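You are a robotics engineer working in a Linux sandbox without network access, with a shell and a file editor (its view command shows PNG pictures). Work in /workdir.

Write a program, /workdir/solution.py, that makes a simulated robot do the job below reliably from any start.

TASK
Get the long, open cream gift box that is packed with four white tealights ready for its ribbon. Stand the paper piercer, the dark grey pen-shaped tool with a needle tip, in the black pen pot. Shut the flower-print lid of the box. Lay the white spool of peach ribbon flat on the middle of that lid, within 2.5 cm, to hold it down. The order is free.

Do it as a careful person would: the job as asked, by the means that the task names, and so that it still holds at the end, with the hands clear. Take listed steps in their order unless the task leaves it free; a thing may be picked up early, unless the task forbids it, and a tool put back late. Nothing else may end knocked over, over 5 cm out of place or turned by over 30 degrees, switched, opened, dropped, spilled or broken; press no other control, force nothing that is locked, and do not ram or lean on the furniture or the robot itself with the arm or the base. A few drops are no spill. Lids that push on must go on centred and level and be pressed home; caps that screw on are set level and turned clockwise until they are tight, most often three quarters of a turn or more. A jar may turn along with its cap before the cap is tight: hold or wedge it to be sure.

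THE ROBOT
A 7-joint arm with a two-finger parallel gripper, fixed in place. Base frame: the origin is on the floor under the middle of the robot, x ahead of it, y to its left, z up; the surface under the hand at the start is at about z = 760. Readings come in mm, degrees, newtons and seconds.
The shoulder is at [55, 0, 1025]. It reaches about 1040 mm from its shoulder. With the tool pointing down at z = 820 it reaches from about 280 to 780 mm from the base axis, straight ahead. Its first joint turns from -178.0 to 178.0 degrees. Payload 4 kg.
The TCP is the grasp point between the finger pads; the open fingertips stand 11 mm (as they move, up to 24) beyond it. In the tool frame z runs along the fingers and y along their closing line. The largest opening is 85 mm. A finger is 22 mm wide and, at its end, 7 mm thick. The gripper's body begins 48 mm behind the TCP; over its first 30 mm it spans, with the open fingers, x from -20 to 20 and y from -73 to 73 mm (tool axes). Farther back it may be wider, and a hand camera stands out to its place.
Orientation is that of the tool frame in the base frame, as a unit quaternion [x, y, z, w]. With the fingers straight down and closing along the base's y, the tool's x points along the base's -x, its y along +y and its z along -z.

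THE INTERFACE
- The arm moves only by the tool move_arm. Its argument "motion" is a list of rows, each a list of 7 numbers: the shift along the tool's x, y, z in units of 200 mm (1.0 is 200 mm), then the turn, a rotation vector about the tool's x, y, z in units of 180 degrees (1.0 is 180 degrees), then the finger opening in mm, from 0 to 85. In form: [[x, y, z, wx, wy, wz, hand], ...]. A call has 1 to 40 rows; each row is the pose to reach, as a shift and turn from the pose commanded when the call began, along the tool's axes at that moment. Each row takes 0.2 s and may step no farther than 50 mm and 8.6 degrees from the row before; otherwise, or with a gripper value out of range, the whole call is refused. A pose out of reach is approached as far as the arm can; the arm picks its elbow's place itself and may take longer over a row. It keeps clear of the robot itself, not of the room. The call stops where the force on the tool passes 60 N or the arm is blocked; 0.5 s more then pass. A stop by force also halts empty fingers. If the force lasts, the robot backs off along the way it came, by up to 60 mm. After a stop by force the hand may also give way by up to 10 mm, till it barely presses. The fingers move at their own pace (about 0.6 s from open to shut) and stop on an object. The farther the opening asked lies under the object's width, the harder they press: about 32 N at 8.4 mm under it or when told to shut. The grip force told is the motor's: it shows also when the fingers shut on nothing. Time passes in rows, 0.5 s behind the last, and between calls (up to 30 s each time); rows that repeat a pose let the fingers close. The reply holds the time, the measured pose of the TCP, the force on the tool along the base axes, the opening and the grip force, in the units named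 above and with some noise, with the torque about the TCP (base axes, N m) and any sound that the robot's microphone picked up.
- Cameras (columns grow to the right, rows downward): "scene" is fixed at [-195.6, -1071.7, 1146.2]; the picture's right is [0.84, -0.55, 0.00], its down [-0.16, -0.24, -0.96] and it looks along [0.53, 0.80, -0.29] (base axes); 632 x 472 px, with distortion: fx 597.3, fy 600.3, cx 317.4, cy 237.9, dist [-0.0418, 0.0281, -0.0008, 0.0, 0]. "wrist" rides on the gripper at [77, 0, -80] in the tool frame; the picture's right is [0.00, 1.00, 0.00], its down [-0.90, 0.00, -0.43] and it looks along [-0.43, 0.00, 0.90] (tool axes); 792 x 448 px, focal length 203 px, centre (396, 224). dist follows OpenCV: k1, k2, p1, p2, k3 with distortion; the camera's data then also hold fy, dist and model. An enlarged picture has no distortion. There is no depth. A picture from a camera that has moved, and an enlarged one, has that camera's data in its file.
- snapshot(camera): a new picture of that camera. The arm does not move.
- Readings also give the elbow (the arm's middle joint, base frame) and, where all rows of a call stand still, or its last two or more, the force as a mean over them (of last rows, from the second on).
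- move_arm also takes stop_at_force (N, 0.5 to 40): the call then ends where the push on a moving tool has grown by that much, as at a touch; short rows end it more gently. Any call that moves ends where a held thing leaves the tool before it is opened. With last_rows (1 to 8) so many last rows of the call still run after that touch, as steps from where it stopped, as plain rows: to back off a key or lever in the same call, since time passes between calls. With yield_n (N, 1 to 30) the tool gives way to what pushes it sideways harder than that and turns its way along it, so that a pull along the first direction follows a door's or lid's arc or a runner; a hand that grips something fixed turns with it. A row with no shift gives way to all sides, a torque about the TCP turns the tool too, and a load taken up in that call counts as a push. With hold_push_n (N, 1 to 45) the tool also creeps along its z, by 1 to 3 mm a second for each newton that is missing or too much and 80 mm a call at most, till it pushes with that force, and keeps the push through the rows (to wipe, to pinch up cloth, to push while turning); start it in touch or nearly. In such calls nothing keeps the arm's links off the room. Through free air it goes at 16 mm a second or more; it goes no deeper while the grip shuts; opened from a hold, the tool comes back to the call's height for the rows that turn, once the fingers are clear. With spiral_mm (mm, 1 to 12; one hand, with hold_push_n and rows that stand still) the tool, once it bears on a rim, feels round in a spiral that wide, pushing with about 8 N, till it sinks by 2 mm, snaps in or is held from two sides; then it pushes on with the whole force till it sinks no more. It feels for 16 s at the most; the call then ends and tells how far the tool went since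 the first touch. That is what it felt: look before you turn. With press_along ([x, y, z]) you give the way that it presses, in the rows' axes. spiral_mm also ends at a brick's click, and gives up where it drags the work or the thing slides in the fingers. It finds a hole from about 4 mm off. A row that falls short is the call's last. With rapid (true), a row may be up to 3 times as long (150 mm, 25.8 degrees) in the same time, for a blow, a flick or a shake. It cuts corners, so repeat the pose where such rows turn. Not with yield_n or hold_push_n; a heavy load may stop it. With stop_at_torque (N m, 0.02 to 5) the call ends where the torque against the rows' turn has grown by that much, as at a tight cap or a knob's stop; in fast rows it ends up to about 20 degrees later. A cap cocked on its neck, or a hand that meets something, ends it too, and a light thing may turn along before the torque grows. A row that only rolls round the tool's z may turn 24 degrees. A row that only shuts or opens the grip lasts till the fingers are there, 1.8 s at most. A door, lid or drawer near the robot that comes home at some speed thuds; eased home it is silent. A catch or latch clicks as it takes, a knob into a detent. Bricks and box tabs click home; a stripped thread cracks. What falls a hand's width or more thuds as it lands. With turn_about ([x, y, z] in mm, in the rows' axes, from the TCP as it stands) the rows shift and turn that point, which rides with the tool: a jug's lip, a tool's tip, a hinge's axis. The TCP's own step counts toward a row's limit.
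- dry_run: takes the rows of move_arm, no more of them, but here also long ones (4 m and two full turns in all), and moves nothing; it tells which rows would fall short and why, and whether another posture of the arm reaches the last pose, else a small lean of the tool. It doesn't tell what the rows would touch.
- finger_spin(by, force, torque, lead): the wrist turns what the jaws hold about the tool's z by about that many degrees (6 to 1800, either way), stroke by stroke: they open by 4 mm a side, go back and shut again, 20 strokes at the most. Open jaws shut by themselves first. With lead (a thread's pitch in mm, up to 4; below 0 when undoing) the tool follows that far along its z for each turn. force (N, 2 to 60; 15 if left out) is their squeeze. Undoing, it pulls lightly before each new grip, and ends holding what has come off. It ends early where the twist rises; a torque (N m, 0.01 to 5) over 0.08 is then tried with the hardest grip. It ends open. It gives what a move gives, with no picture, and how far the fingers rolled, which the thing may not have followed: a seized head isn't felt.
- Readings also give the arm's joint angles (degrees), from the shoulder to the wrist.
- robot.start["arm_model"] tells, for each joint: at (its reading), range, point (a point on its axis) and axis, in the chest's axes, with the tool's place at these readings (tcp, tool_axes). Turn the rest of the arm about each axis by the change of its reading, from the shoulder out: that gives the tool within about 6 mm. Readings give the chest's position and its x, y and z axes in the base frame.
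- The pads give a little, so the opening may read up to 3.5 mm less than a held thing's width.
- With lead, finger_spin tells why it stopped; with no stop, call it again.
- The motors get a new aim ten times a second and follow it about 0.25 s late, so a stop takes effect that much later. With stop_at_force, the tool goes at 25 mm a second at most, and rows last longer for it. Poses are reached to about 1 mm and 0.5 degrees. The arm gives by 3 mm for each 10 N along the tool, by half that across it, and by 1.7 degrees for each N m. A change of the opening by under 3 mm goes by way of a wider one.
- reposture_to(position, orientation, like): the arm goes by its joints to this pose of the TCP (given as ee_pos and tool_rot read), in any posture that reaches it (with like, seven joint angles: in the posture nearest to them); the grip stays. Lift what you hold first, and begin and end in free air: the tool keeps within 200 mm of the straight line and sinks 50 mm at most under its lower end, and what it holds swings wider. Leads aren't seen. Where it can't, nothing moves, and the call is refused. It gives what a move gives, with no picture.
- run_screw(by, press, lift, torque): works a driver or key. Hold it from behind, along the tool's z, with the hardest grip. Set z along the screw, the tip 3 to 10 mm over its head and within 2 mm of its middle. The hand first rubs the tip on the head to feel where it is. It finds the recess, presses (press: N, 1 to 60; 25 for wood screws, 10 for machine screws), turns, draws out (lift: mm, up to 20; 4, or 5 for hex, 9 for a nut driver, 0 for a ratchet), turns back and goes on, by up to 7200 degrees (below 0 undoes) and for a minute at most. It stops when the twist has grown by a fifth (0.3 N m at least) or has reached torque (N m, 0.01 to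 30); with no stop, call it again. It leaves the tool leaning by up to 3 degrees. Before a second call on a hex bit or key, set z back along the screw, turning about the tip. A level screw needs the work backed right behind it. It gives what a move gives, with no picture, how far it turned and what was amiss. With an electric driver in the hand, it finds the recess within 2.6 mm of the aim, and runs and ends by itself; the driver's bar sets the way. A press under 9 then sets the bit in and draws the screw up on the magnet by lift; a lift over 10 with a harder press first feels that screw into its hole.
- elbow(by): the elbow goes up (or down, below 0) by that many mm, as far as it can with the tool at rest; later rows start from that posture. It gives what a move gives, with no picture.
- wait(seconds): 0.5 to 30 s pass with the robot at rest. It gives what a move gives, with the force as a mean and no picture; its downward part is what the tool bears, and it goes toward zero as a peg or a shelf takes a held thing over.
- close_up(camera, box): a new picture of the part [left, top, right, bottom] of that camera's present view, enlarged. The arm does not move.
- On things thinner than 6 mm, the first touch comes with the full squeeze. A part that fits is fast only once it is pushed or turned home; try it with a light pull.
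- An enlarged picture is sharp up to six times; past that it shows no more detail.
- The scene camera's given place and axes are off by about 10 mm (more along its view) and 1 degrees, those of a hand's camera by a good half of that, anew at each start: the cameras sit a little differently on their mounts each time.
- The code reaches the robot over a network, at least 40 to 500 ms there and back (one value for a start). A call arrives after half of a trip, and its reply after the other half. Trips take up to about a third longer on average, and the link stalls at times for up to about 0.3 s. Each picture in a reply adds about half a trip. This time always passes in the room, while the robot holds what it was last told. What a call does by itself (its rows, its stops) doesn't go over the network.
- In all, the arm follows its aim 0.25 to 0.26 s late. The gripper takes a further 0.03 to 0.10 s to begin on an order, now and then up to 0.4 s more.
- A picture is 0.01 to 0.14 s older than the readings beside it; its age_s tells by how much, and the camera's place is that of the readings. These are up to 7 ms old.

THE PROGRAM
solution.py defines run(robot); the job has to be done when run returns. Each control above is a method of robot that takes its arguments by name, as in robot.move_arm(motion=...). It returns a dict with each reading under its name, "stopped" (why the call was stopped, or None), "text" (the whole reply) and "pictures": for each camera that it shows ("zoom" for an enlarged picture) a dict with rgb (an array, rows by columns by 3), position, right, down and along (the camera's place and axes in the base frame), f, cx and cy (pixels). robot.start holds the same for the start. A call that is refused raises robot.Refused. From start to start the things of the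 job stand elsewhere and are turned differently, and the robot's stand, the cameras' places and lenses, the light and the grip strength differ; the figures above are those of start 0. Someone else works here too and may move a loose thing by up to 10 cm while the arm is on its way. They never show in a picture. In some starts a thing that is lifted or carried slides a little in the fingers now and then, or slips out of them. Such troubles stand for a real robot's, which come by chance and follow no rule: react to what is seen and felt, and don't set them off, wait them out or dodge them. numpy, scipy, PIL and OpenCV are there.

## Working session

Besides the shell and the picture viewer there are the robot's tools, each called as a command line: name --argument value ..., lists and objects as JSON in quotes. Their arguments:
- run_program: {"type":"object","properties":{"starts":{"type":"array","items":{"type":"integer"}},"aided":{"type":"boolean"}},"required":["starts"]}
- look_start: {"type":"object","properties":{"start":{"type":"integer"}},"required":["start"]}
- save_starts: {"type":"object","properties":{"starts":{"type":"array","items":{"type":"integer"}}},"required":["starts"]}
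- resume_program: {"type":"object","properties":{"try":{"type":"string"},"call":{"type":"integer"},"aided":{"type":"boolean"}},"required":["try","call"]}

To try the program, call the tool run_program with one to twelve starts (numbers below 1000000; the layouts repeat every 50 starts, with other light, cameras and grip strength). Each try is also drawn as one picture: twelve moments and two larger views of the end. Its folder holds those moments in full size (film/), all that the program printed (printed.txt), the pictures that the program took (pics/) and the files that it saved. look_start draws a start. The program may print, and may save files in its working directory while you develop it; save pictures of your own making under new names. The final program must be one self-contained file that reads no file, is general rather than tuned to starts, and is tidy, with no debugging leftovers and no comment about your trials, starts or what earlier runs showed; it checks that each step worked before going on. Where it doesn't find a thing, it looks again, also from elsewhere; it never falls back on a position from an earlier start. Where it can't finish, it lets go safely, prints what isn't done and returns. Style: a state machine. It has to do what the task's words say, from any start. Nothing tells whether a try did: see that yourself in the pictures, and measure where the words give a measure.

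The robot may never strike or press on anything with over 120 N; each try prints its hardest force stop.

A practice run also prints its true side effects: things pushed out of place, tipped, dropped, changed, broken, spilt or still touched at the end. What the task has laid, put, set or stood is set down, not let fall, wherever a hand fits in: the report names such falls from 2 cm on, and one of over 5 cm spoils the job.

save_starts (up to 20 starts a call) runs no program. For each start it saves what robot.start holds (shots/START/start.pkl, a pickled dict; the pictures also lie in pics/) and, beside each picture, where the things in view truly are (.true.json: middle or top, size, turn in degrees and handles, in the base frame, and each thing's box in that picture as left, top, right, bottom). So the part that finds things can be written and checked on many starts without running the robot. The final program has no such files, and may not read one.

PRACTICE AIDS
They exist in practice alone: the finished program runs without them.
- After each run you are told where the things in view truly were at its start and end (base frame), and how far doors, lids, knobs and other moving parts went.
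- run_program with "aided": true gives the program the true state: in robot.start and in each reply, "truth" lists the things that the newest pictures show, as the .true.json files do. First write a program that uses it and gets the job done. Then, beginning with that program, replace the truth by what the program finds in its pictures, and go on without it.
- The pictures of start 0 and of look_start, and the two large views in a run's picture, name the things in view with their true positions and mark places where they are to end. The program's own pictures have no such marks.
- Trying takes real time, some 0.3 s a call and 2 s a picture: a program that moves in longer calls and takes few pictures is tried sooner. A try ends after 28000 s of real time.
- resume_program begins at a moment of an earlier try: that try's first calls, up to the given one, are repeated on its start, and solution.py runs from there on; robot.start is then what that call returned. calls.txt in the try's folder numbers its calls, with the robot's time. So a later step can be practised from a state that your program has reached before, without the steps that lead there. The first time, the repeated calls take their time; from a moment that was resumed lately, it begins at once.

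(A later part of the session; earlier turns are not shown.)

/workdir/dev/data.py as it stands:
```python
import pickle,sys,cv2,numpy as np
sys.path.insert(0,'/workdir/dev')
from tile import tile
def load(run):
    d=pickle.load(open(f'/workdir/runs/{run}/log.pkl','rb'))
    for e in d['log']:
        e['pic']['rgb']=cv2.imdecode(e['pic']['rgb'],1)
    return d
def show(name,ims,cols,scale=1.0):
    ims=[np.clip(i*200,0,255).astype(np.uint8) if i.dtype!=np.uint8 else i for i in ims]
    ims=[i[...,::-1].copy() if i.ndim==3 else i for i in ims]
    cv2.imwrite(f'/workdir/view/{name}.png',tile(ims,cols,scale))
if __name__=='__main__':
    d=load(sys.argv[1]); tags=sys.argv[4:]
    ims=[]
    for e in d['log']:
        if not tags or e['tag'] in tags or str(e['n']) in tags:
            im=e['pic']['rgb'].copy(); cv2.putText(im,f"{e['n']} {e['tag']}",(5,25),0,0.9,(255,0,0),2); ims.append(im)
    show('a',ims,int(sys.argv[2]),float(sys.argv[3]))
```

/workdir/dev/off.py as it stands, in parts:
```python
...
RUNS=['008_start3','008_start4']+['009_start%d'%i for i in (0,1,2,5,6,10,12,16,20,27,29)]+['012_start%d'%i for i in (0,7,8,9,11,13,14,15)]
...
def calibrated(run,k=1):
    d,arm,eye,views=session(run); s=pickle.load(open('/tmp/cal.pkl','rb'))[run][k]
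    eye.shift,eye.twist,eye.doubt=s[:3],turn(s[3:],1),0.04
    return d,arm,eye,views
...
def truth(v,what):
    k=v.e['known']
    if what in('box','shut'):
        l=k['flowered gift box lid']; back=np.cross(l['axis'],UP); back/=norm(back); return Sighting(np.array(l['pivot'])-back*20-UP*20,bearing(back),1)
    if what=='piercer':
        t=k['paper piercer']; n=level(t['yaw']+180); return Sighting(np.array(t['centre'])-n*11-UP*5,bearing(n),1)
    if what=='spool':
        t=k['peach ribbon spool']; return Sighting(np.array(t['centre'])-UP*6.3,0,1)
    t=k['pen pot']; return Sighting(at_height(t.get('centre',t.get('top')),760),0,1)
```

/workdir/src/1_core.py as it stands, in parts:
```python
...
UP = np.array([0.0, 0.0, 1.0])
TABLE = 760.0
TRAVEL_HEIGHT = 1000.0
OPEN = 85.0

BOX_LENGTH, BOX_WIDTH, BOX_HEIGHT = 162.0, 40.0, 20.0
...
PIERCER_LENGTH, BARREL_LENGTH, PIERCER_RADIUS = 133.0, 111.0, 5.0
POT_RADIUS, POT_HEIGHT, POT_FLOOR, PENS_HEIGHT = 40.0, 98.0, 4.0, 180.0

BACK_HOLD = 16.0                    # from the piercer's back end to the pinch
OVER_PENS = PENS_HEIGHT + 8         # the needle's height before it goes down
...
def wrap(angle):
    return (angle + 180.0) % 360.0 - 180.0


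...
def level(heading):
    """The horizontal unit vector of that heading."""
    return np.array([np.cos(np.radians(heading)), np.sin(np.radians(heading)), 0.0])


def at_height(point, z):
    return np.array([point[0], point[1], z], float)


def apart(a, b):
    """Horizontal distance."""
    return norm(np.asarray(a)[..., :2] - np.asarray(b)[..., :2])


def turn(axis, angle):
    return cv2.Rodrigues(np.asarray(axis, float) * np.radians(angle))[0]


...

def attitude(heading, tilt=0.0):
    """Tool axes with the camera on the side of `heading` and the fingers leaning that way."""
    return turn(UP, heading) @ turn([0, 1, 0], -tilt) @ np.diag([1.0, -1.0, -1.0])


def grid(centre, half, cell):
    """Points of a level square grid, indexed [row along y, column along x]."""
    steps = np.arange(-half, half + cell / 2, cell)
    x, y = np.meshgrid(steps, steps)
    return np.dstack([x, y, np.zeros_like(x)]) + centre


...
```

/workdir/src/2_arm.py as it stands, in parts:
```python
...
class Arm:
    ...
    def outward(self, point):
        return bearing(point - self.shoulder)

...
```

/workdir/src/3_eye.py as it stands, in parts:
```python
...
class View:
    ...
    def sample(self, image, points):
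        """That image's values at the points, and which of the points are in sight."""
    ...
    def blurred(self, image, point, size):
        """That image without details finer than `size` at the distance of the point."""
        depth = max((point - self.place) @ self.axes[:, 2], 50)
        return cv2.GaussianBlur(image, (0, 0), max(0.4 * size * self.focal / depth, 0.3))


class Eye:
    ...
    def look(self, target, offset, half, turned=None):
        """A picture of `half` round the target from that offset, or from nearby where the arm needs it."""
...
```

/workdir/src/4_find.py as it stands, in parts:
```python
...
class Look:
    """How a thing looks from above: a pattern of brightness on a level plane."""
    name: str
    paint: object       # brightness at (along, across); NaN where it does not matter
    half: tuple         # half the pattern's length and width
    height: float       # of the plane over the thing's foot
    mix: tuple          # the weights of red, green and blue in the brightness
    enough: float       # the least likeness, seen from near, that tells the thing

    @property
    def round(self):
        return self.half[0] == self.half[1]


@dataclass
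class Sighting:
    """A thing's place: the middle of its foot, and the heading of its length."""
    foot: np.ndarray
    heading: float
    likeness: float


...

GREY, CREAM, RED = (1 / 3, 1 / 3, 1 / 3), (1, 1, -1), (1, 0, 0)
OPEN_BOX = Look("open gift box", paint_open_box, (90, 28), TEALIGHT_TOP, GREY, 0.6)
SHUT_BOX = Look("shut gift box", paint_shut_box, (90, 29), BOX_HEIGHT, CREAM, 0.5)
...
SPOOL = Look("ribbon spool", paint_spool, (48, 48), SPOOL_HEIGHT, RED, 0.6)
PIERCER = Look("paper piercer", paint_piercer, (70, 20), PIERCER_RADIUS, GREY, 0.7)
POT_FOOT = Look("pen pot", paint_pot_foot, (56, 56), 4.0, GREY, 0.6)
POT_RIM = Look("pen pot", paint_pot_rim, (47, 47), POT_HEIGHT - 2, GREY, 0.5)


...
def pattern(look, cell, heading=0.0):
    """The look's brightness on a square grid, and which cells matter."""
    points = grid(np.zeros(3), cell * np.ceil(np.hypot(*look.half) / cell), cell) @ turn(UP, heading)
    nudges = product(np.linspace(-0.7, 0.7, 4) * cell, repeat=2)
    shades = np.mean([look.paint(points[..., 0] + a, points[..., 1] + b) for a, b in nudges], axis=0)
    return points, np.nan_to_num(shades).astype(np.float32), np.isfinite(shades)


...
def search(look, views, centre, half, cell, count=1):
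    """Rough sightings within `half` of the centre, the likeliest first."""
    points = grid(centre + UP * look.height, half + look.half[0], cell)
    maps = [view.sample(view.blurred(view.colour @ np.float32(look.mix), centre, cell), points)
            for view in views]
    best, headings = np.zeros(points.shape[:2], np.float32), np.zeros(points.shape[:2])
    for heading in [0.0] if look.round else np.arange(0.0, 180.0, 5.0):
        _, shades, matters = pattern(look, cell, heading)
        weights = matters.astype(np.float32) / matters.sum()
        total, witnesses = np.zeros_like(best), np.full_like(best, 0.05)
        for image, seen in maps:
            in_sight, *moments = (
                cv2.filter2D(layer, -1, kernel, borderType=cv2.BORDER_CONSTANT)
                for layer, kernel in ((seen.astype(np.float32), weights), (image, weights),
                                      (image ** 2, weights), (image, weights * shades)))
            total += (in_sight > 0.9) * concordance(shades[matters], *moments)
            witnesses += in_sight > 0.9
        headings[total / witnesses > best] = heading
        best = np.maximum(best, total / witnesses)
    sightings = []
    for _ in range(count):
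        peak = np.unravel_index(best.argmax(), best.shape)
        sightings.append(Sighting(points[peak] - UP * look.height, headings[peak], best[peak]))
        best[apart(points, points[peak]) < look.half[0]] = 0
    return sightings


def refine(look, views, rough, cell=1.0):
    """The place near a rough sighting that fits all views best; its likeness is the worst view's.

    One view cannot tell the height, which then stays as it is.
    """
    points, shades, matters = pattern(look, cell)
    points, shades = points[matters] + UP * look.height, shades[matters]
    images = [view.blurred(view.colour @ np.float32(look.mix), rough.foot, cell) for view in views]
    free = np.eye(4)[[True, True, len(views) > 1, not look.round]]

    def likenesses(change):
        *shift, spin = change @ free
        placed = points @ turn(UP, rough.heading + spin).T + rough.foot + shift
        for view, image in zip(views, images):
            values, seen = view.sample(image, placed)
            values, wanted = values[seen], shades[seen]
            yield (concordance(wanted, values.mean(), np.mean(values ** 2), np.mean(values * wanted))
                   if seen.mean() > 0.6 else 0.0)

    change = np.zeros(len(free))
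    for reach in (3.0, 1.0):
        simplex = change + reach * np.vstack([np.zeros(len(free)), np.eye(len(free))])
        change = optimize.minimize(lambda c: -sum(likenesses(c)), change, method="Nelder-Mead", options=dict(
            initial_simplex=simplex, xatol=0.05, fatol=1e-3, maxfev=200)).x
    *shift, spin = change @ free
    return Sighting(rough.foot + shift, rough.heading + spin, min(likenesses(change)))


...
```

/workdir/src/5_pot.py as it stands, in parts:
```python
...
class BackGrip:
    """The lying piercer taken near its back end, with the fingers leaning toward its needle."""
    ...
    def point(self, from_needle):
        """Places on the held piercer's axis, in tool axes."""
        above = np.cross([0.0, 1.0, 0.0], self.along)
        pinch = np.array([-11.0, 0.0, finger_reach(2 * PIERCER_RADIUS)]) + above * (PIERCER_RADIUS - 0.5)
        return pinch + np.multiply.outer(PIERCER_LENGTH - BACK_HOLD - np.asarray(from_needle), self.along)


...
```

View /workdir/view/a.png

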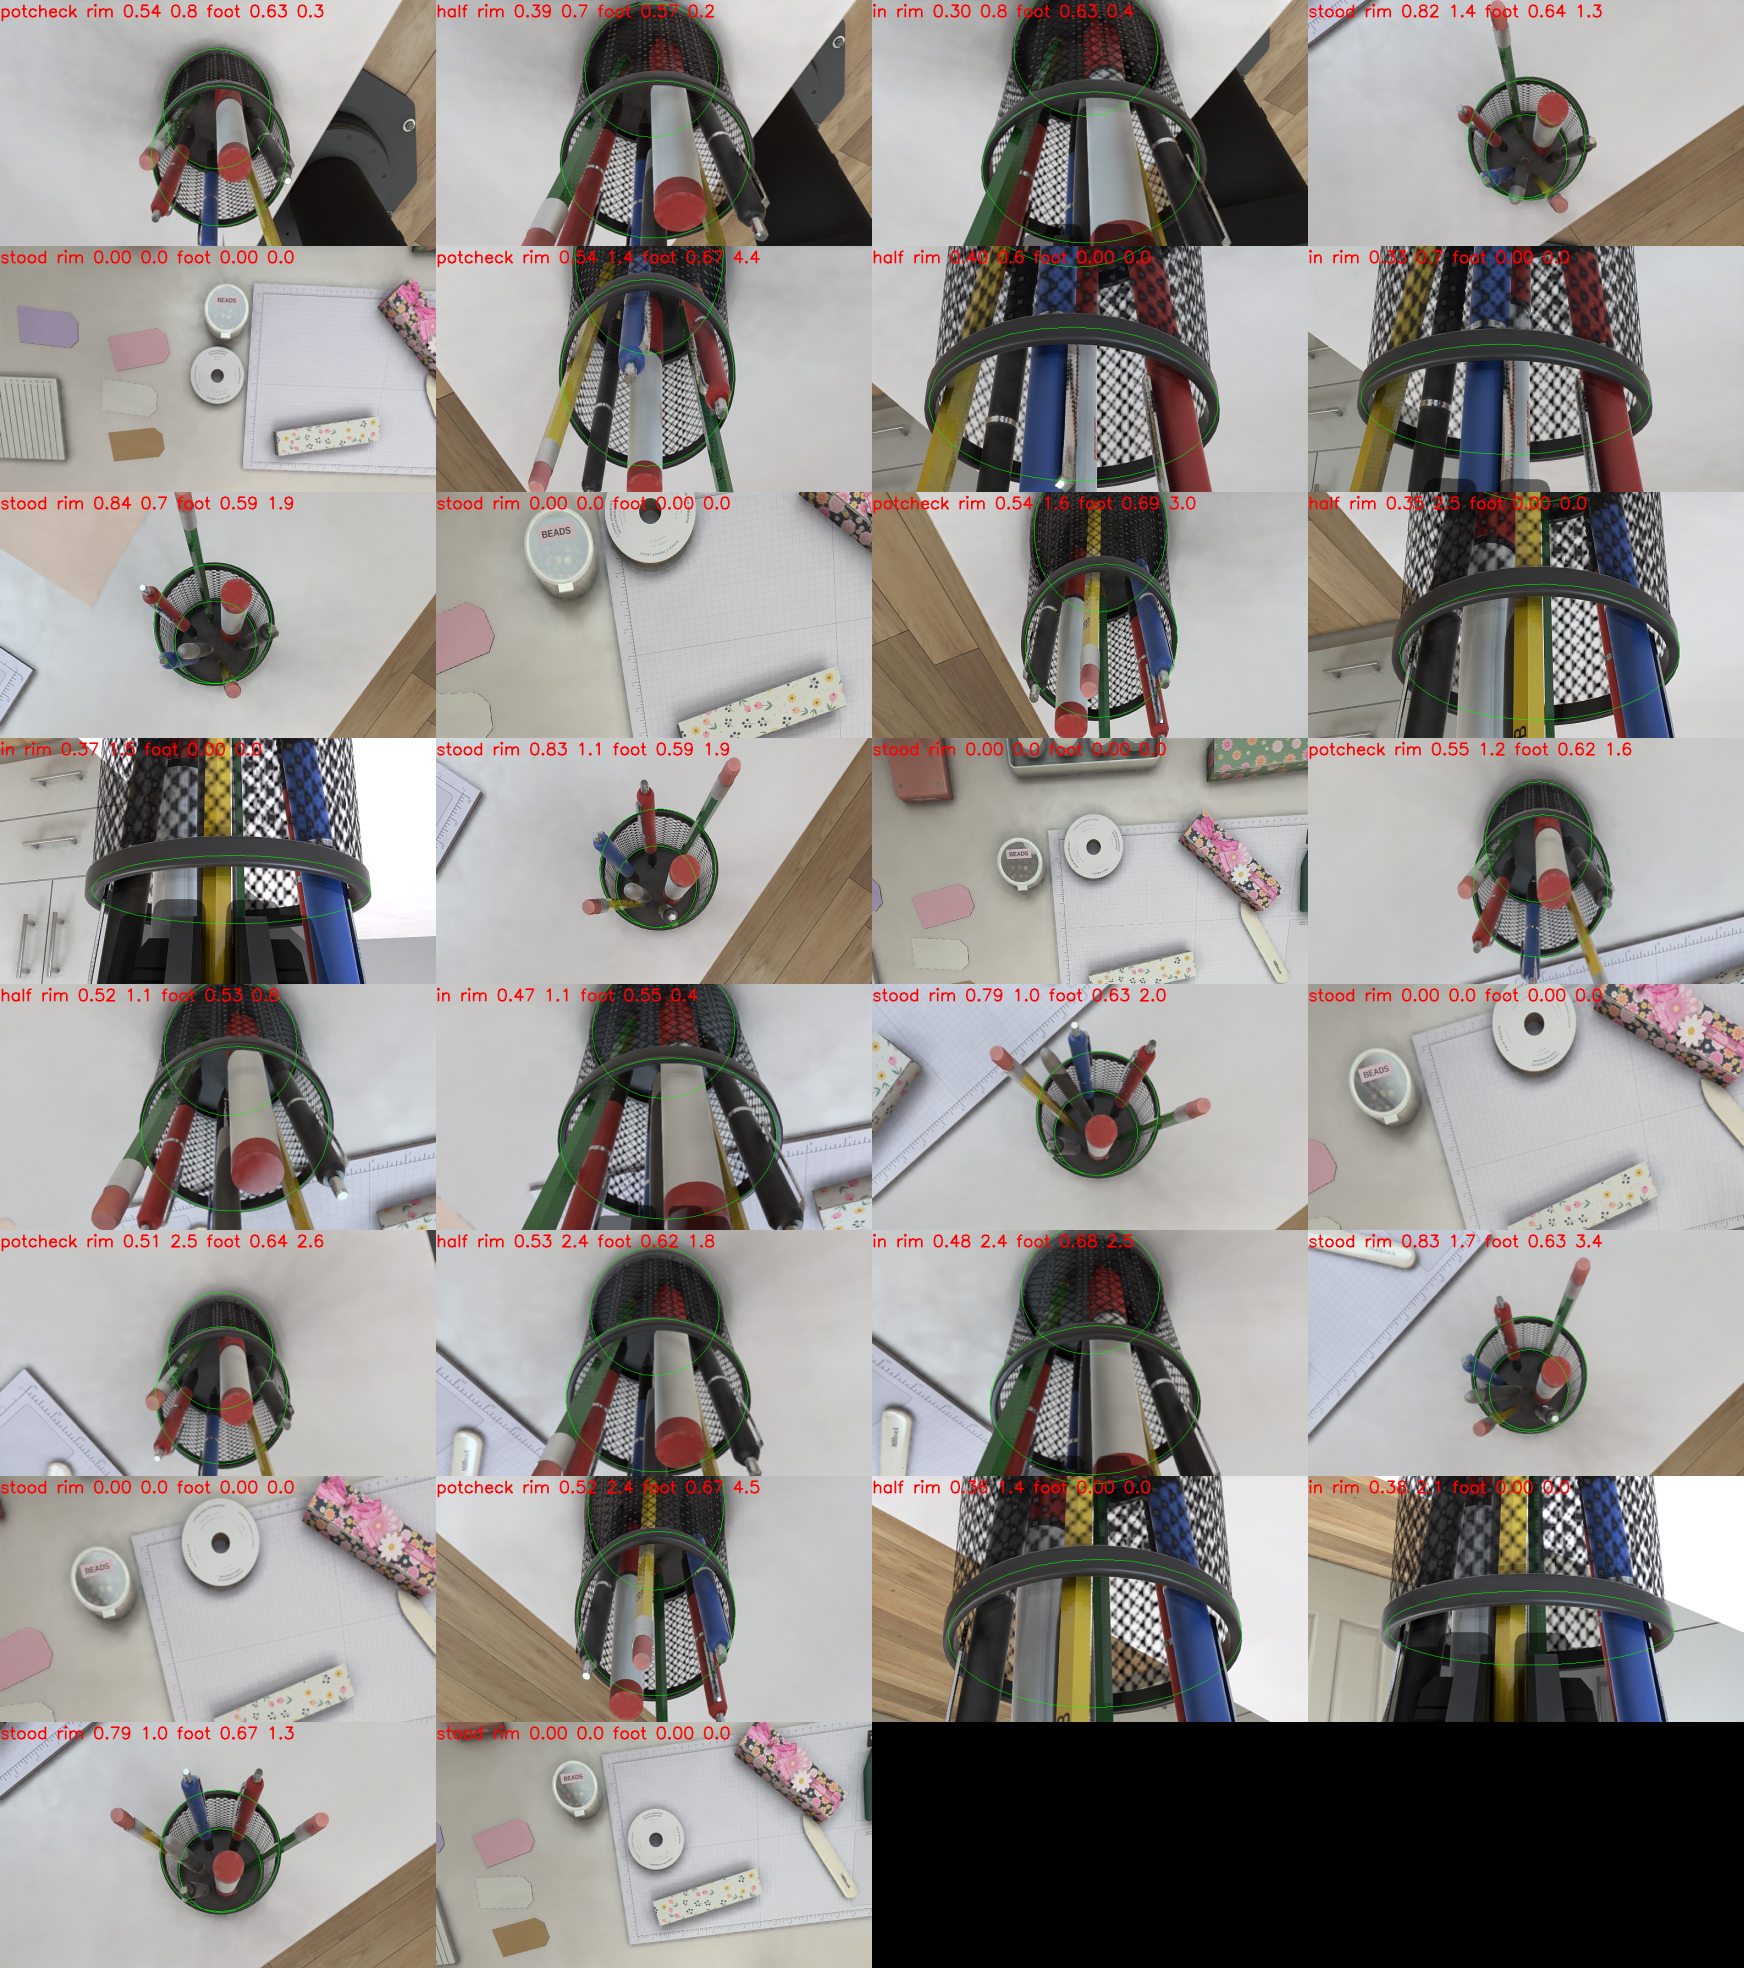

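```bash
cd /workdir; python - <<'E'
import re
p='src/1_core.py'; s=open(p).read()
s=s.replace('''TRAVEL_HEIGHT = 1000.0
OPEN = 85.0
''','''CLUTTER_HEIGHT = 45.0               # of the things that lie about on the table
OPEN = 85.0
''')
s=s.replace('''POT_RADIUS, POT_HEIGHT, POT_FLOOR, PENS_HEIGHT = 40.0, 98.0, 4.0, 180.0
''','''POT_RADIUS, POT_HEIGHT, POT_FLOOR, PENS_HEIGHT = 40.0, 98.0, 4.0, 180.0
PAD_LENGTH, PAD_WIDTH, PAD_HEIGHT = 433.0, 279.0, 5.0
''')
s=s.replace('''def attitude(heading, tilt=0.0):
    """Tool axes with the camera on the side of `heading` and the fingers leaning that way."""
    return turn(UP, heading) @ turn([0, 1, 0], -tilt) @ np.diag([1.0, -1.0, -1.0])
''','''def attitude(heading, tilt=0.0, roll=0.0):
    """Tool axes with the camera on the side of `heading` and the fingers leaning that way."""
    return turn(UP, heading) @ turn([1, 0, 0], roll) @ turn([0, 1, 0], -tilt) @ np.diag([1.0, -1.0, -1.0])
''')
open(p,'w').write(s)

p='src/4_find.py'; s=open(p).read()
s=s.replace('''    @property
    def round(self):
        return self.half[0] == self.half[1]
''','''    @property
    def round(self):
        return self.half[0] == self.half[1]

    def image(self, view, point, cell):
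        return view.blurred(np.clip(view.colour @ np.float32(self.mix), -0.5, 1.5), point, cell)
''')
s=s.replace('''    foot: np.ndarray
    heading: float
    likeness: float
''','''    look: Look
    foot: np.ndarray
    heading: float
    likeness: float = 0.0
''')
s=s.replace('''GREY, CREAM, RED = (1 / 3, 1 / 3, 1 / 3), (1, 1, -1), (1, 0, 0)
''','''def paint_pad(along, across):
    outside = np.maximum(abs(along) - PAD_LENGTH / 2, abs(across) - PAD_WIDTH / 2)
    return np.select([outside < -16, outside < 0, outside < 16], [np.nan, 0.9, -0.1], np.nan)


GREY, CREAM, RED, LAVENDER = (1 / 3, 1 / 3, 1 / 3), (1, 1, -1), (1, 0, 0), (0, -18, 18)
''')
s=s.replace('''POT_RIM = Look("pen pot", paint_pot_rim, (47, 47), POT_HEIGHT - 2, GREY, 0.5)
''','''POT_RIM = Look("pen pot", paint_pot_rim, (47, 47), POT_HEIGHT - 2, GREY, 0.6)
PAD = Look("paper pad", paint_pad, (233, 156), PAD_HEIGHT, LAVENDER, 0.3)
''')
s=s.replace('''    maps = [view.sample(view.blurred(view.colour @ np.float32(look.mix), centre, cell), points)
            for view in views]
''','''    maps = [view.sample(look.image(view, centre, cell), points) for view in views]
''')
s=s.replace('Sighting(points[peak]','Sighting(look, points[peak]')
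s=s.replace('''    images = [view.blurred(view.colour @ np.float32(look.mix), rough.foot, cell) for view in views]
''','''    images = [look.image(view, rough.foot, cell) for view in views]
''')
s=s.replace('def refine(look, views, rough, cell=1.0):','def refine(rough, views, cell=1.0):')
s=s.replace('''    points, shades, matters = pattern(look, cell)
    points, shades = points''','''    look = rough.look
    points, shades, matters = pattern(look, cell)
    points, shades = points''')
s=s.replace('return Sighting(rough.foot + shift','return Sighting(look, rough.foot + shift')
s+='''

def lid_evidence(views, box, heading):
    """How much of the lid's cream card stands over the box's long edge in that direction."""
    along, rise = np.meshgrid(np.arange(-70, 71, 2.0), np.arange(8, 36, 2.0))
    points = (box.foot + level(heading) * BOX_WIDTH / 2 + along[..., None] * level(heading + 90)
              + UP * BOX_HEIGHT + rise[..., None] * (UP + 0.25 * level(heading)))
    evidence = []
    for view in views:
        colour, seen = view.sample(view.colour, points)
        evidence.append(np.mean((colour[..., 0] - colour[..., 2]) / colour.mean(axis=2).clip(0.2) * seen))
    return np.mean(evidence)


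def slip_mark(view, axis, across):
    """Along the held piercer's axis from the fingers outward, the index at which its dark section ends."""
    grey, _ = view.sample(view.grey, axis[:, None] + np.multiply.outer(np.arange(-2, 2.1, 0.5), across))
    profile = ndimage.median_filter(np.median(grey, axis=1), 5)
    return int(np.argmax(profile > 1.3 * np.median(profile[:20]) + 0.04))


class TableMap:
    """Which parts of the table are bare: plain and pale in at least one of the views."""

    def __init__(self, views, centre, half, cell):
        self.cell = cell
        self.points = grid(at_height(centre, TABLE + 3), half, cell)
        self.bare = np.zeros(self.points.shape[:2], bool)
        for view in views:
            colour, seen = view.sample(view.blurred(view.colour, centre, 6.0), self.points)
            grey = colour.mean(axis=2)
            slope = np.hypot(*np.gradient(grey, cell)) / grey.clip(0.1)
            plain = (slope < 0.014) & (grey > 0.6) & (np.ptp(colour, axis=2) < 0.16 * grey)
            self.bare |= ndimage.binary_erosion(seen & plain)
        self.mark(np.zeros_like(self.bare), True)

    def mark(self, cells, bare):
        self.bare[cells] = bare
        self.distances = ndimage.distance_transform_edt(np.pad(self.bare[1:-1, 1:-1], 1)) * self.cell

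    def room(self, points):
        """How far the points are from the nearest thing or edge."""
        cells = np.rint((points - self.points[0, 0])[..., :2] / self.cell).astype(int).clip(0, len(self.bare) - 1)
        return self.distances[cells[..., 1], cells[..., 0]]
'''
open(p,'w').write(s)
p='dev/off.py'; s=open(p).read()
s=s.replace("Sighting(np.array(l['pivot'])","Sighting(OPEN_BOX if what=='box' else SHUT_BOX,np.array(l['pivot'])").replace("Sighting(np.array(t['centre'])-n*11","Sighting(PIERCER,np.array(t['centre'])-n*11").replace("Sighting(np.array(t['centre'])-UP*6.3","Sighting(SPOOL,np.array(t['centre'])-UP*6.3").replace("Sighting(at_height(t.get","Sighting(POT_RIM,at_height(t.get")
open(p,'w').write(s)
E
cat > /tmp/t1.py <<'E'
import sys; sys.path.insert(0,'/workdir/dev')
from off import *
import re,time
ims=[]
for run in RUNS[int(sys.argv[1])::2]:
    d,arm,eye,views=calibrated(run); vs=views('survey')[:3]
    B=truth(vs[-1],'box'); P=truth(vs[-1],'piercer'); t=time.time()
    v=min(vs,key=lambda v:abs(wrap(arm.outward(v.place)-arm.outward(B.foot))))
    pad=refine(search(PAD,[v],at_height(B.foot,760),250,5)[0],[v],2.0)
    k=vs[-1].e['known']; base=0 if k['paper piercer']['yaw']>-85 else -45
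    tp=np.array(k['paper piercer']['centre'])+turn(UP,base)@[-12,-32,0]
    o=f"{run} pad {pad.likeness:.2f} err {((pad.foot-tp)@turn(UP,base))[:2]} {wrap(2*(pad.heading-90-base))/2:.1f} t{time.time()-t:.1f}"
    bv=views('box')[:3]; o+=f" lid {lid_evidence(bv,B,B.heading):.3f} {lid_evidence(bv,B,B.heading+180):.3f} ang {k['flowered gift box lid'].get('now')} {views('shut')[0].e['known']['flowered gift box lid'].get('now')}"
    m=re.search(r'plan \S+ \((\d+)',open(f'runs/{run}/printed.txt').read()); g=BackGrip(int(m.group(1))); o+=' marks'
    for v in views('held0','held1','held2'):
        p=np.array(v.e['ee_pos']); R=Rotation.from_quat(v.e['tool_rot']).as_matrix()
        o+=f" {v.e['tag'][-1]}:{slip_mark(v,g.point(np.arange(85,-20,-1.))@R.T+p,R[:,1])}"
    for tag,what in(('hover1','piercer'),('hover2','piercer'),('spoolhover','spool'),('spoolheld','spool')):
        for v in views(tag)[:1]:
            T=truth(v,what); r=refine(T,[v]); o+=f" {tag} {r.likeness:.2f} {apart(r.foot,T.foot):.1f}"
    print(o,flush=True)
E
export OMP_NUM_THREADS=1; (timeout 500 python /tmp/t1.py 0 > /tmp/o0 2>&1 &  timeout 500 python /tmp/t1.py 1 > /tmp/o1 2>&1; wait); cat /tmp/o0 /tmp/o1
```

```text
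Traceback (most recent call last):
  File "/tmp/t1.py", line 14, in <module>
    m=re.search(r'plan \S+ \((\d+)',open(f'runs/{run}/printed.txt').read()); g=BackGrip(int(m.group(1))); o+=' marks'
                                                                                            ^^^^^^^
AttributeError: 'NoneType' object has no attribute 'group'
Traceback (most recent call last):
  File "/tmp/t1.py", line 14, in <module>
    m=re.search(r'plan \S+ \((\d+)',open(f'runs/{run}/printed.txt').read()); g=BackGrip(int(m.group(1))); o+=' marks'
                                                                                            ^^^^^^^
AttributeError: 'NoneType' object has no attribute 'group'
```

```bash
cd /workdir; sed -i 's/g=BackGrip(int(m.group(1)))/g=BackGrip(int(m.group(1)) if m else 60)/' /tmp/t1.py; export OMP_NUM_THREADS=1; (timeout 500 python /tmp/t1.py 0 > /tmp/o0 2>&1 &  timeout 500 python /tmp/t1.py 1 > /tmp/o1 2>&1; wait); cat /tmp/o0 /tmp/o1
```

```text
008_start3 pad 0.71 err [ 4.47 -0.72] 0.0 t0.5 lid 0.144 0.005 ang 110.0 -0.0 marks 0:52 1:51 2:49 hover1 0.93 0.9 hover2 0.93 1.4 spoolhover 0.93 1.3 spoolheld 0.63 1.0
009_start0 pad 0.79 err [ 0.26 -1.56] -0.0 t0.4 lid 0.130 -0.008 ang 110.0 -0.0 marks 0:51 1:23 0:49 1:49 2:0 2:2 0:39 1:39 2:0 2:0 2:0 hover1 0.92 1.6 hover2 0.89 4.0 spoolhover 0.87 0.9 spoolheld 0.62 1.6
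009_start2 pad 0.73 err [-1.55 -1.74] -0.3 t0.4 lid 0.127 0.009 ang 110.0 -0.0 marks 0:48 1:48 2:49 hover1 0.93 1.2 hover2 0.92 3.9 spoolhover 0.89 1.4 spoolheld 0.52 0.3
009_start6 pad 0.77 err [ 1.56 -2.18] 0.0 t0.4 lid 0.147 -0.016 ang 110.0 -0.0 marks 0:49 1:48 2:50 hover1 0.92 1.1 hover2 0.89 3.8 spoolhover 0.90 1.0 spoolheld 0.68 0.5
009_start12 pad 0.78 err [-0.77  0.06] 0.3 t0.4 lid 0.123 -0.013 ang 110.0 -0.0 marks 0:55 1:55 2:55 hover1 0.93 2.3 hover2 0.94 0.8 spoolhover 0.93 1.3 spoolheld 0.66 1.5
009_start20 pad 0.78 err [-0.47 -0.36] -0.1 t0.4 lid 0.115 0.007 ang 110.0 -0.0 marks 0:52 1:52 2:51 hover1 0.93 2.8 hover2 0.91 3.1 spoolhover 0.91 1.5 spoolheld 0.63 1.8
009_start29 pad 0.77 err [-1.37  1.38] -0.2 t0.4 lid 0.133 -0.004 ang 110.0 -0.0 marks 0:54 1:54 2:53 hover1 0.92 4.2 hover2 0.90 3.5 spoolhover 0.88 1.7 spoolheld 0.52 1.5
012_start7 pad 0.63 err [ 3.82 -0.59] 0.0 t0.4 lid 0.132 0.008 ang 110.0 -0.0 marks 0:52 1:51 2:49 hover1 0.93 0.6 hover2 0.92 1.1 spoolhover 0.87 1.8 spoolheld 0.54 1.7
012_start9 pad 0.75 err [2.05 1.38] 0.4 t0.4 lid 0.117 -0.060 ang 110.7 -0.0 marks 0:50 1:52 2:51 2:0 hover1 0.93 2.5 hover2 0.92 1.6
012_start13 pad 0.76 err [ 1.16 -1.06] -0.2 t0.4 lid 0.155 -0.004 ang 110.0 -0.0 marks 0:52 1:52 2:53 hover1 0.92 1.1 hover2 0.91 3.8 spoolhover 0.79 0.6 spoolheld 0.41 1.0
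012_start15 pad 0.74 err [-1.25 -0.98] -0.1 t0.4 lid 0.142 0.015 ang 110.0 -0.0 marks 0:53 1:52 2:53 hover1 0.92 1.9 hover2 0.88 4.5 spoolhover 0.92 0.5 spoolheld 0.62 0.5
008_start4 pad 0.79 err [1.56 1.27] -0.1 t0.5 lid 0.144 -0.028 ang 110.0 -0.0 marks 0:54 1:55 2:53 hover1 0.92 2.6 hover2 0.92 0.6 spoolhover 0.92 0.9 spoolheld 0.68 0.8
009_start1 pad 0.76 err [-0.18 -0.86] -0.1 t0.4 lid 0.109 -0.016 ang 110.0 -0.0 marks 0:52 1:52 2:51 hover1 0.93 1.7 hover2 0.91 3.6 spoolhover 0.88 1.6 spoolheld 0.60 2.8
009_start5 pad 0.74 err [ 1.93 -0.66] 1.3 t0.4 lid 0.174 -0.036 ang 112.9 -0.0 marks 0:49 1:49 2:47 hover1 0.92 1.9 hover2 0.92 2.2 spoolhover 0.81 1.1 spoolheld 0.23 2.4
009_start10 pad 0.71 err [-1.9  -0.94] 0.0 t0.4 lid 0.134 -0.005 ang 110.0 -0.0 marks 0:52 1:52 2:54 hover1 0.92 2.7 hover2 0.92 1.6 spoolhover 0.94 1.2 spoolheld 0.57 1.4
009_start16 pad 0.76 err [-0.04 -1.54] -0.1 t0.4 lid 0.138 0.014 ang 110.0 -0.0 marks 0:50 1:51 2:50 hover1 0.92 1.7 hover2 0.93 0.3 spoolhover 0.94 0.8 spoolheld 0.61 0.7
009_start27 pad 0.73 err [ 2.16 -0.28] 0.1 t0.4 lid 0.155 -0.024 ang 110.0 -0.0 marks 0:52 1:53 2:50 hover1 0.92 3.3 hover2 0.93 1.0 spoolhover 0.90 0.9 spoolheld 0.55 0.8
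012_start0 pad 0.79 err [ 0.16 -1.64] -0.1 t0.4 lid 0.131 -0.010 ang 110.0 -0.0 marks 0:53 1:0 2:0 2:0 0:54 1:54 2:53 hover1 0.92 3.6 hover2 0.93 1.1 spoolhover 0.87 0.7 spoolheld 0.60 1.3
012_start8 pad 0.78 err [-0.9  -0.47] -0.0 t0.4 lid 0.118 -0.020 ang 110.0 -0.0 marks 0:53 1:52 2:52 hover1 0.92 3.3 hover2 0.92 2.2 spoolhover 0.90 1.4 spoolheld 0.63 1.5
012_start11 pad 0.77 err [-0.62  1.06] -0.2 t0.4 lid 0.139 -0.027 ang 110.0 -0.0 marks 0:51 1:51 2:50 hover1 0.93 3.4 hover2 0.93 0.4 spoolhover 0.92 0.7 spoolheld 0.55 2.1
012_start14 pad 0.74 err [-0.43  1.16] -0.1 t0.4 lid 0.164 -0.010 ang 110.0 -0.0 marks 0:51 1:50 2:50 hover1 0.92 3.8 hover2 0.91 3.1
```

```bash
cd /workdir; cat > /tmp/t2.py <<'E'
import sys; sys.path.insert(0,'/workdir/dev')
from off import *
ims=[]
def pic(m,vs):
    acc=np.zeros(m.points.shape[:2]+(3,),np.float32); w=np.zeros(m.points.shape[:2],np.float32)
    for v in vs:
        c,s=v.sample(v.blurred(v.colour,m.points[40,40],m.cell),m.points); ww=s*ndimage.distance_transform_edt(s)**2; acc+=c*ww[...,None]; w+=ww
    im=acc/np.maximum(w,1e-6)[...,None]; im[~m.bare]*=[1.1,0.55,0.55]
    return cv2.resize(np.ascontiguousarray(im[::-1]),(300,300),interpolation=cv2.INTER_AREA)
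for run in RUNS[int(sys.argv[1])::2]:
    d,arm,eye,views=calibrated(run); vs=views('survey')[:3]
    ims.append(pic(TableMap(vs,np.array([400,-350,762.]),600,4),vs))
    for tag in ('piercer','spool'):
        vs=views(tag)[:3]
        if vs: ims.append(pic(TableMap(vs,truth(vs[0],tag).foot,130,2),vs))
        else: ims.append(ims[-1]*0)
show('a',ims,6)
E
OMP_NUM_THREADS=1 python /tmp/t2.py 0
```

```text
(no output)
```

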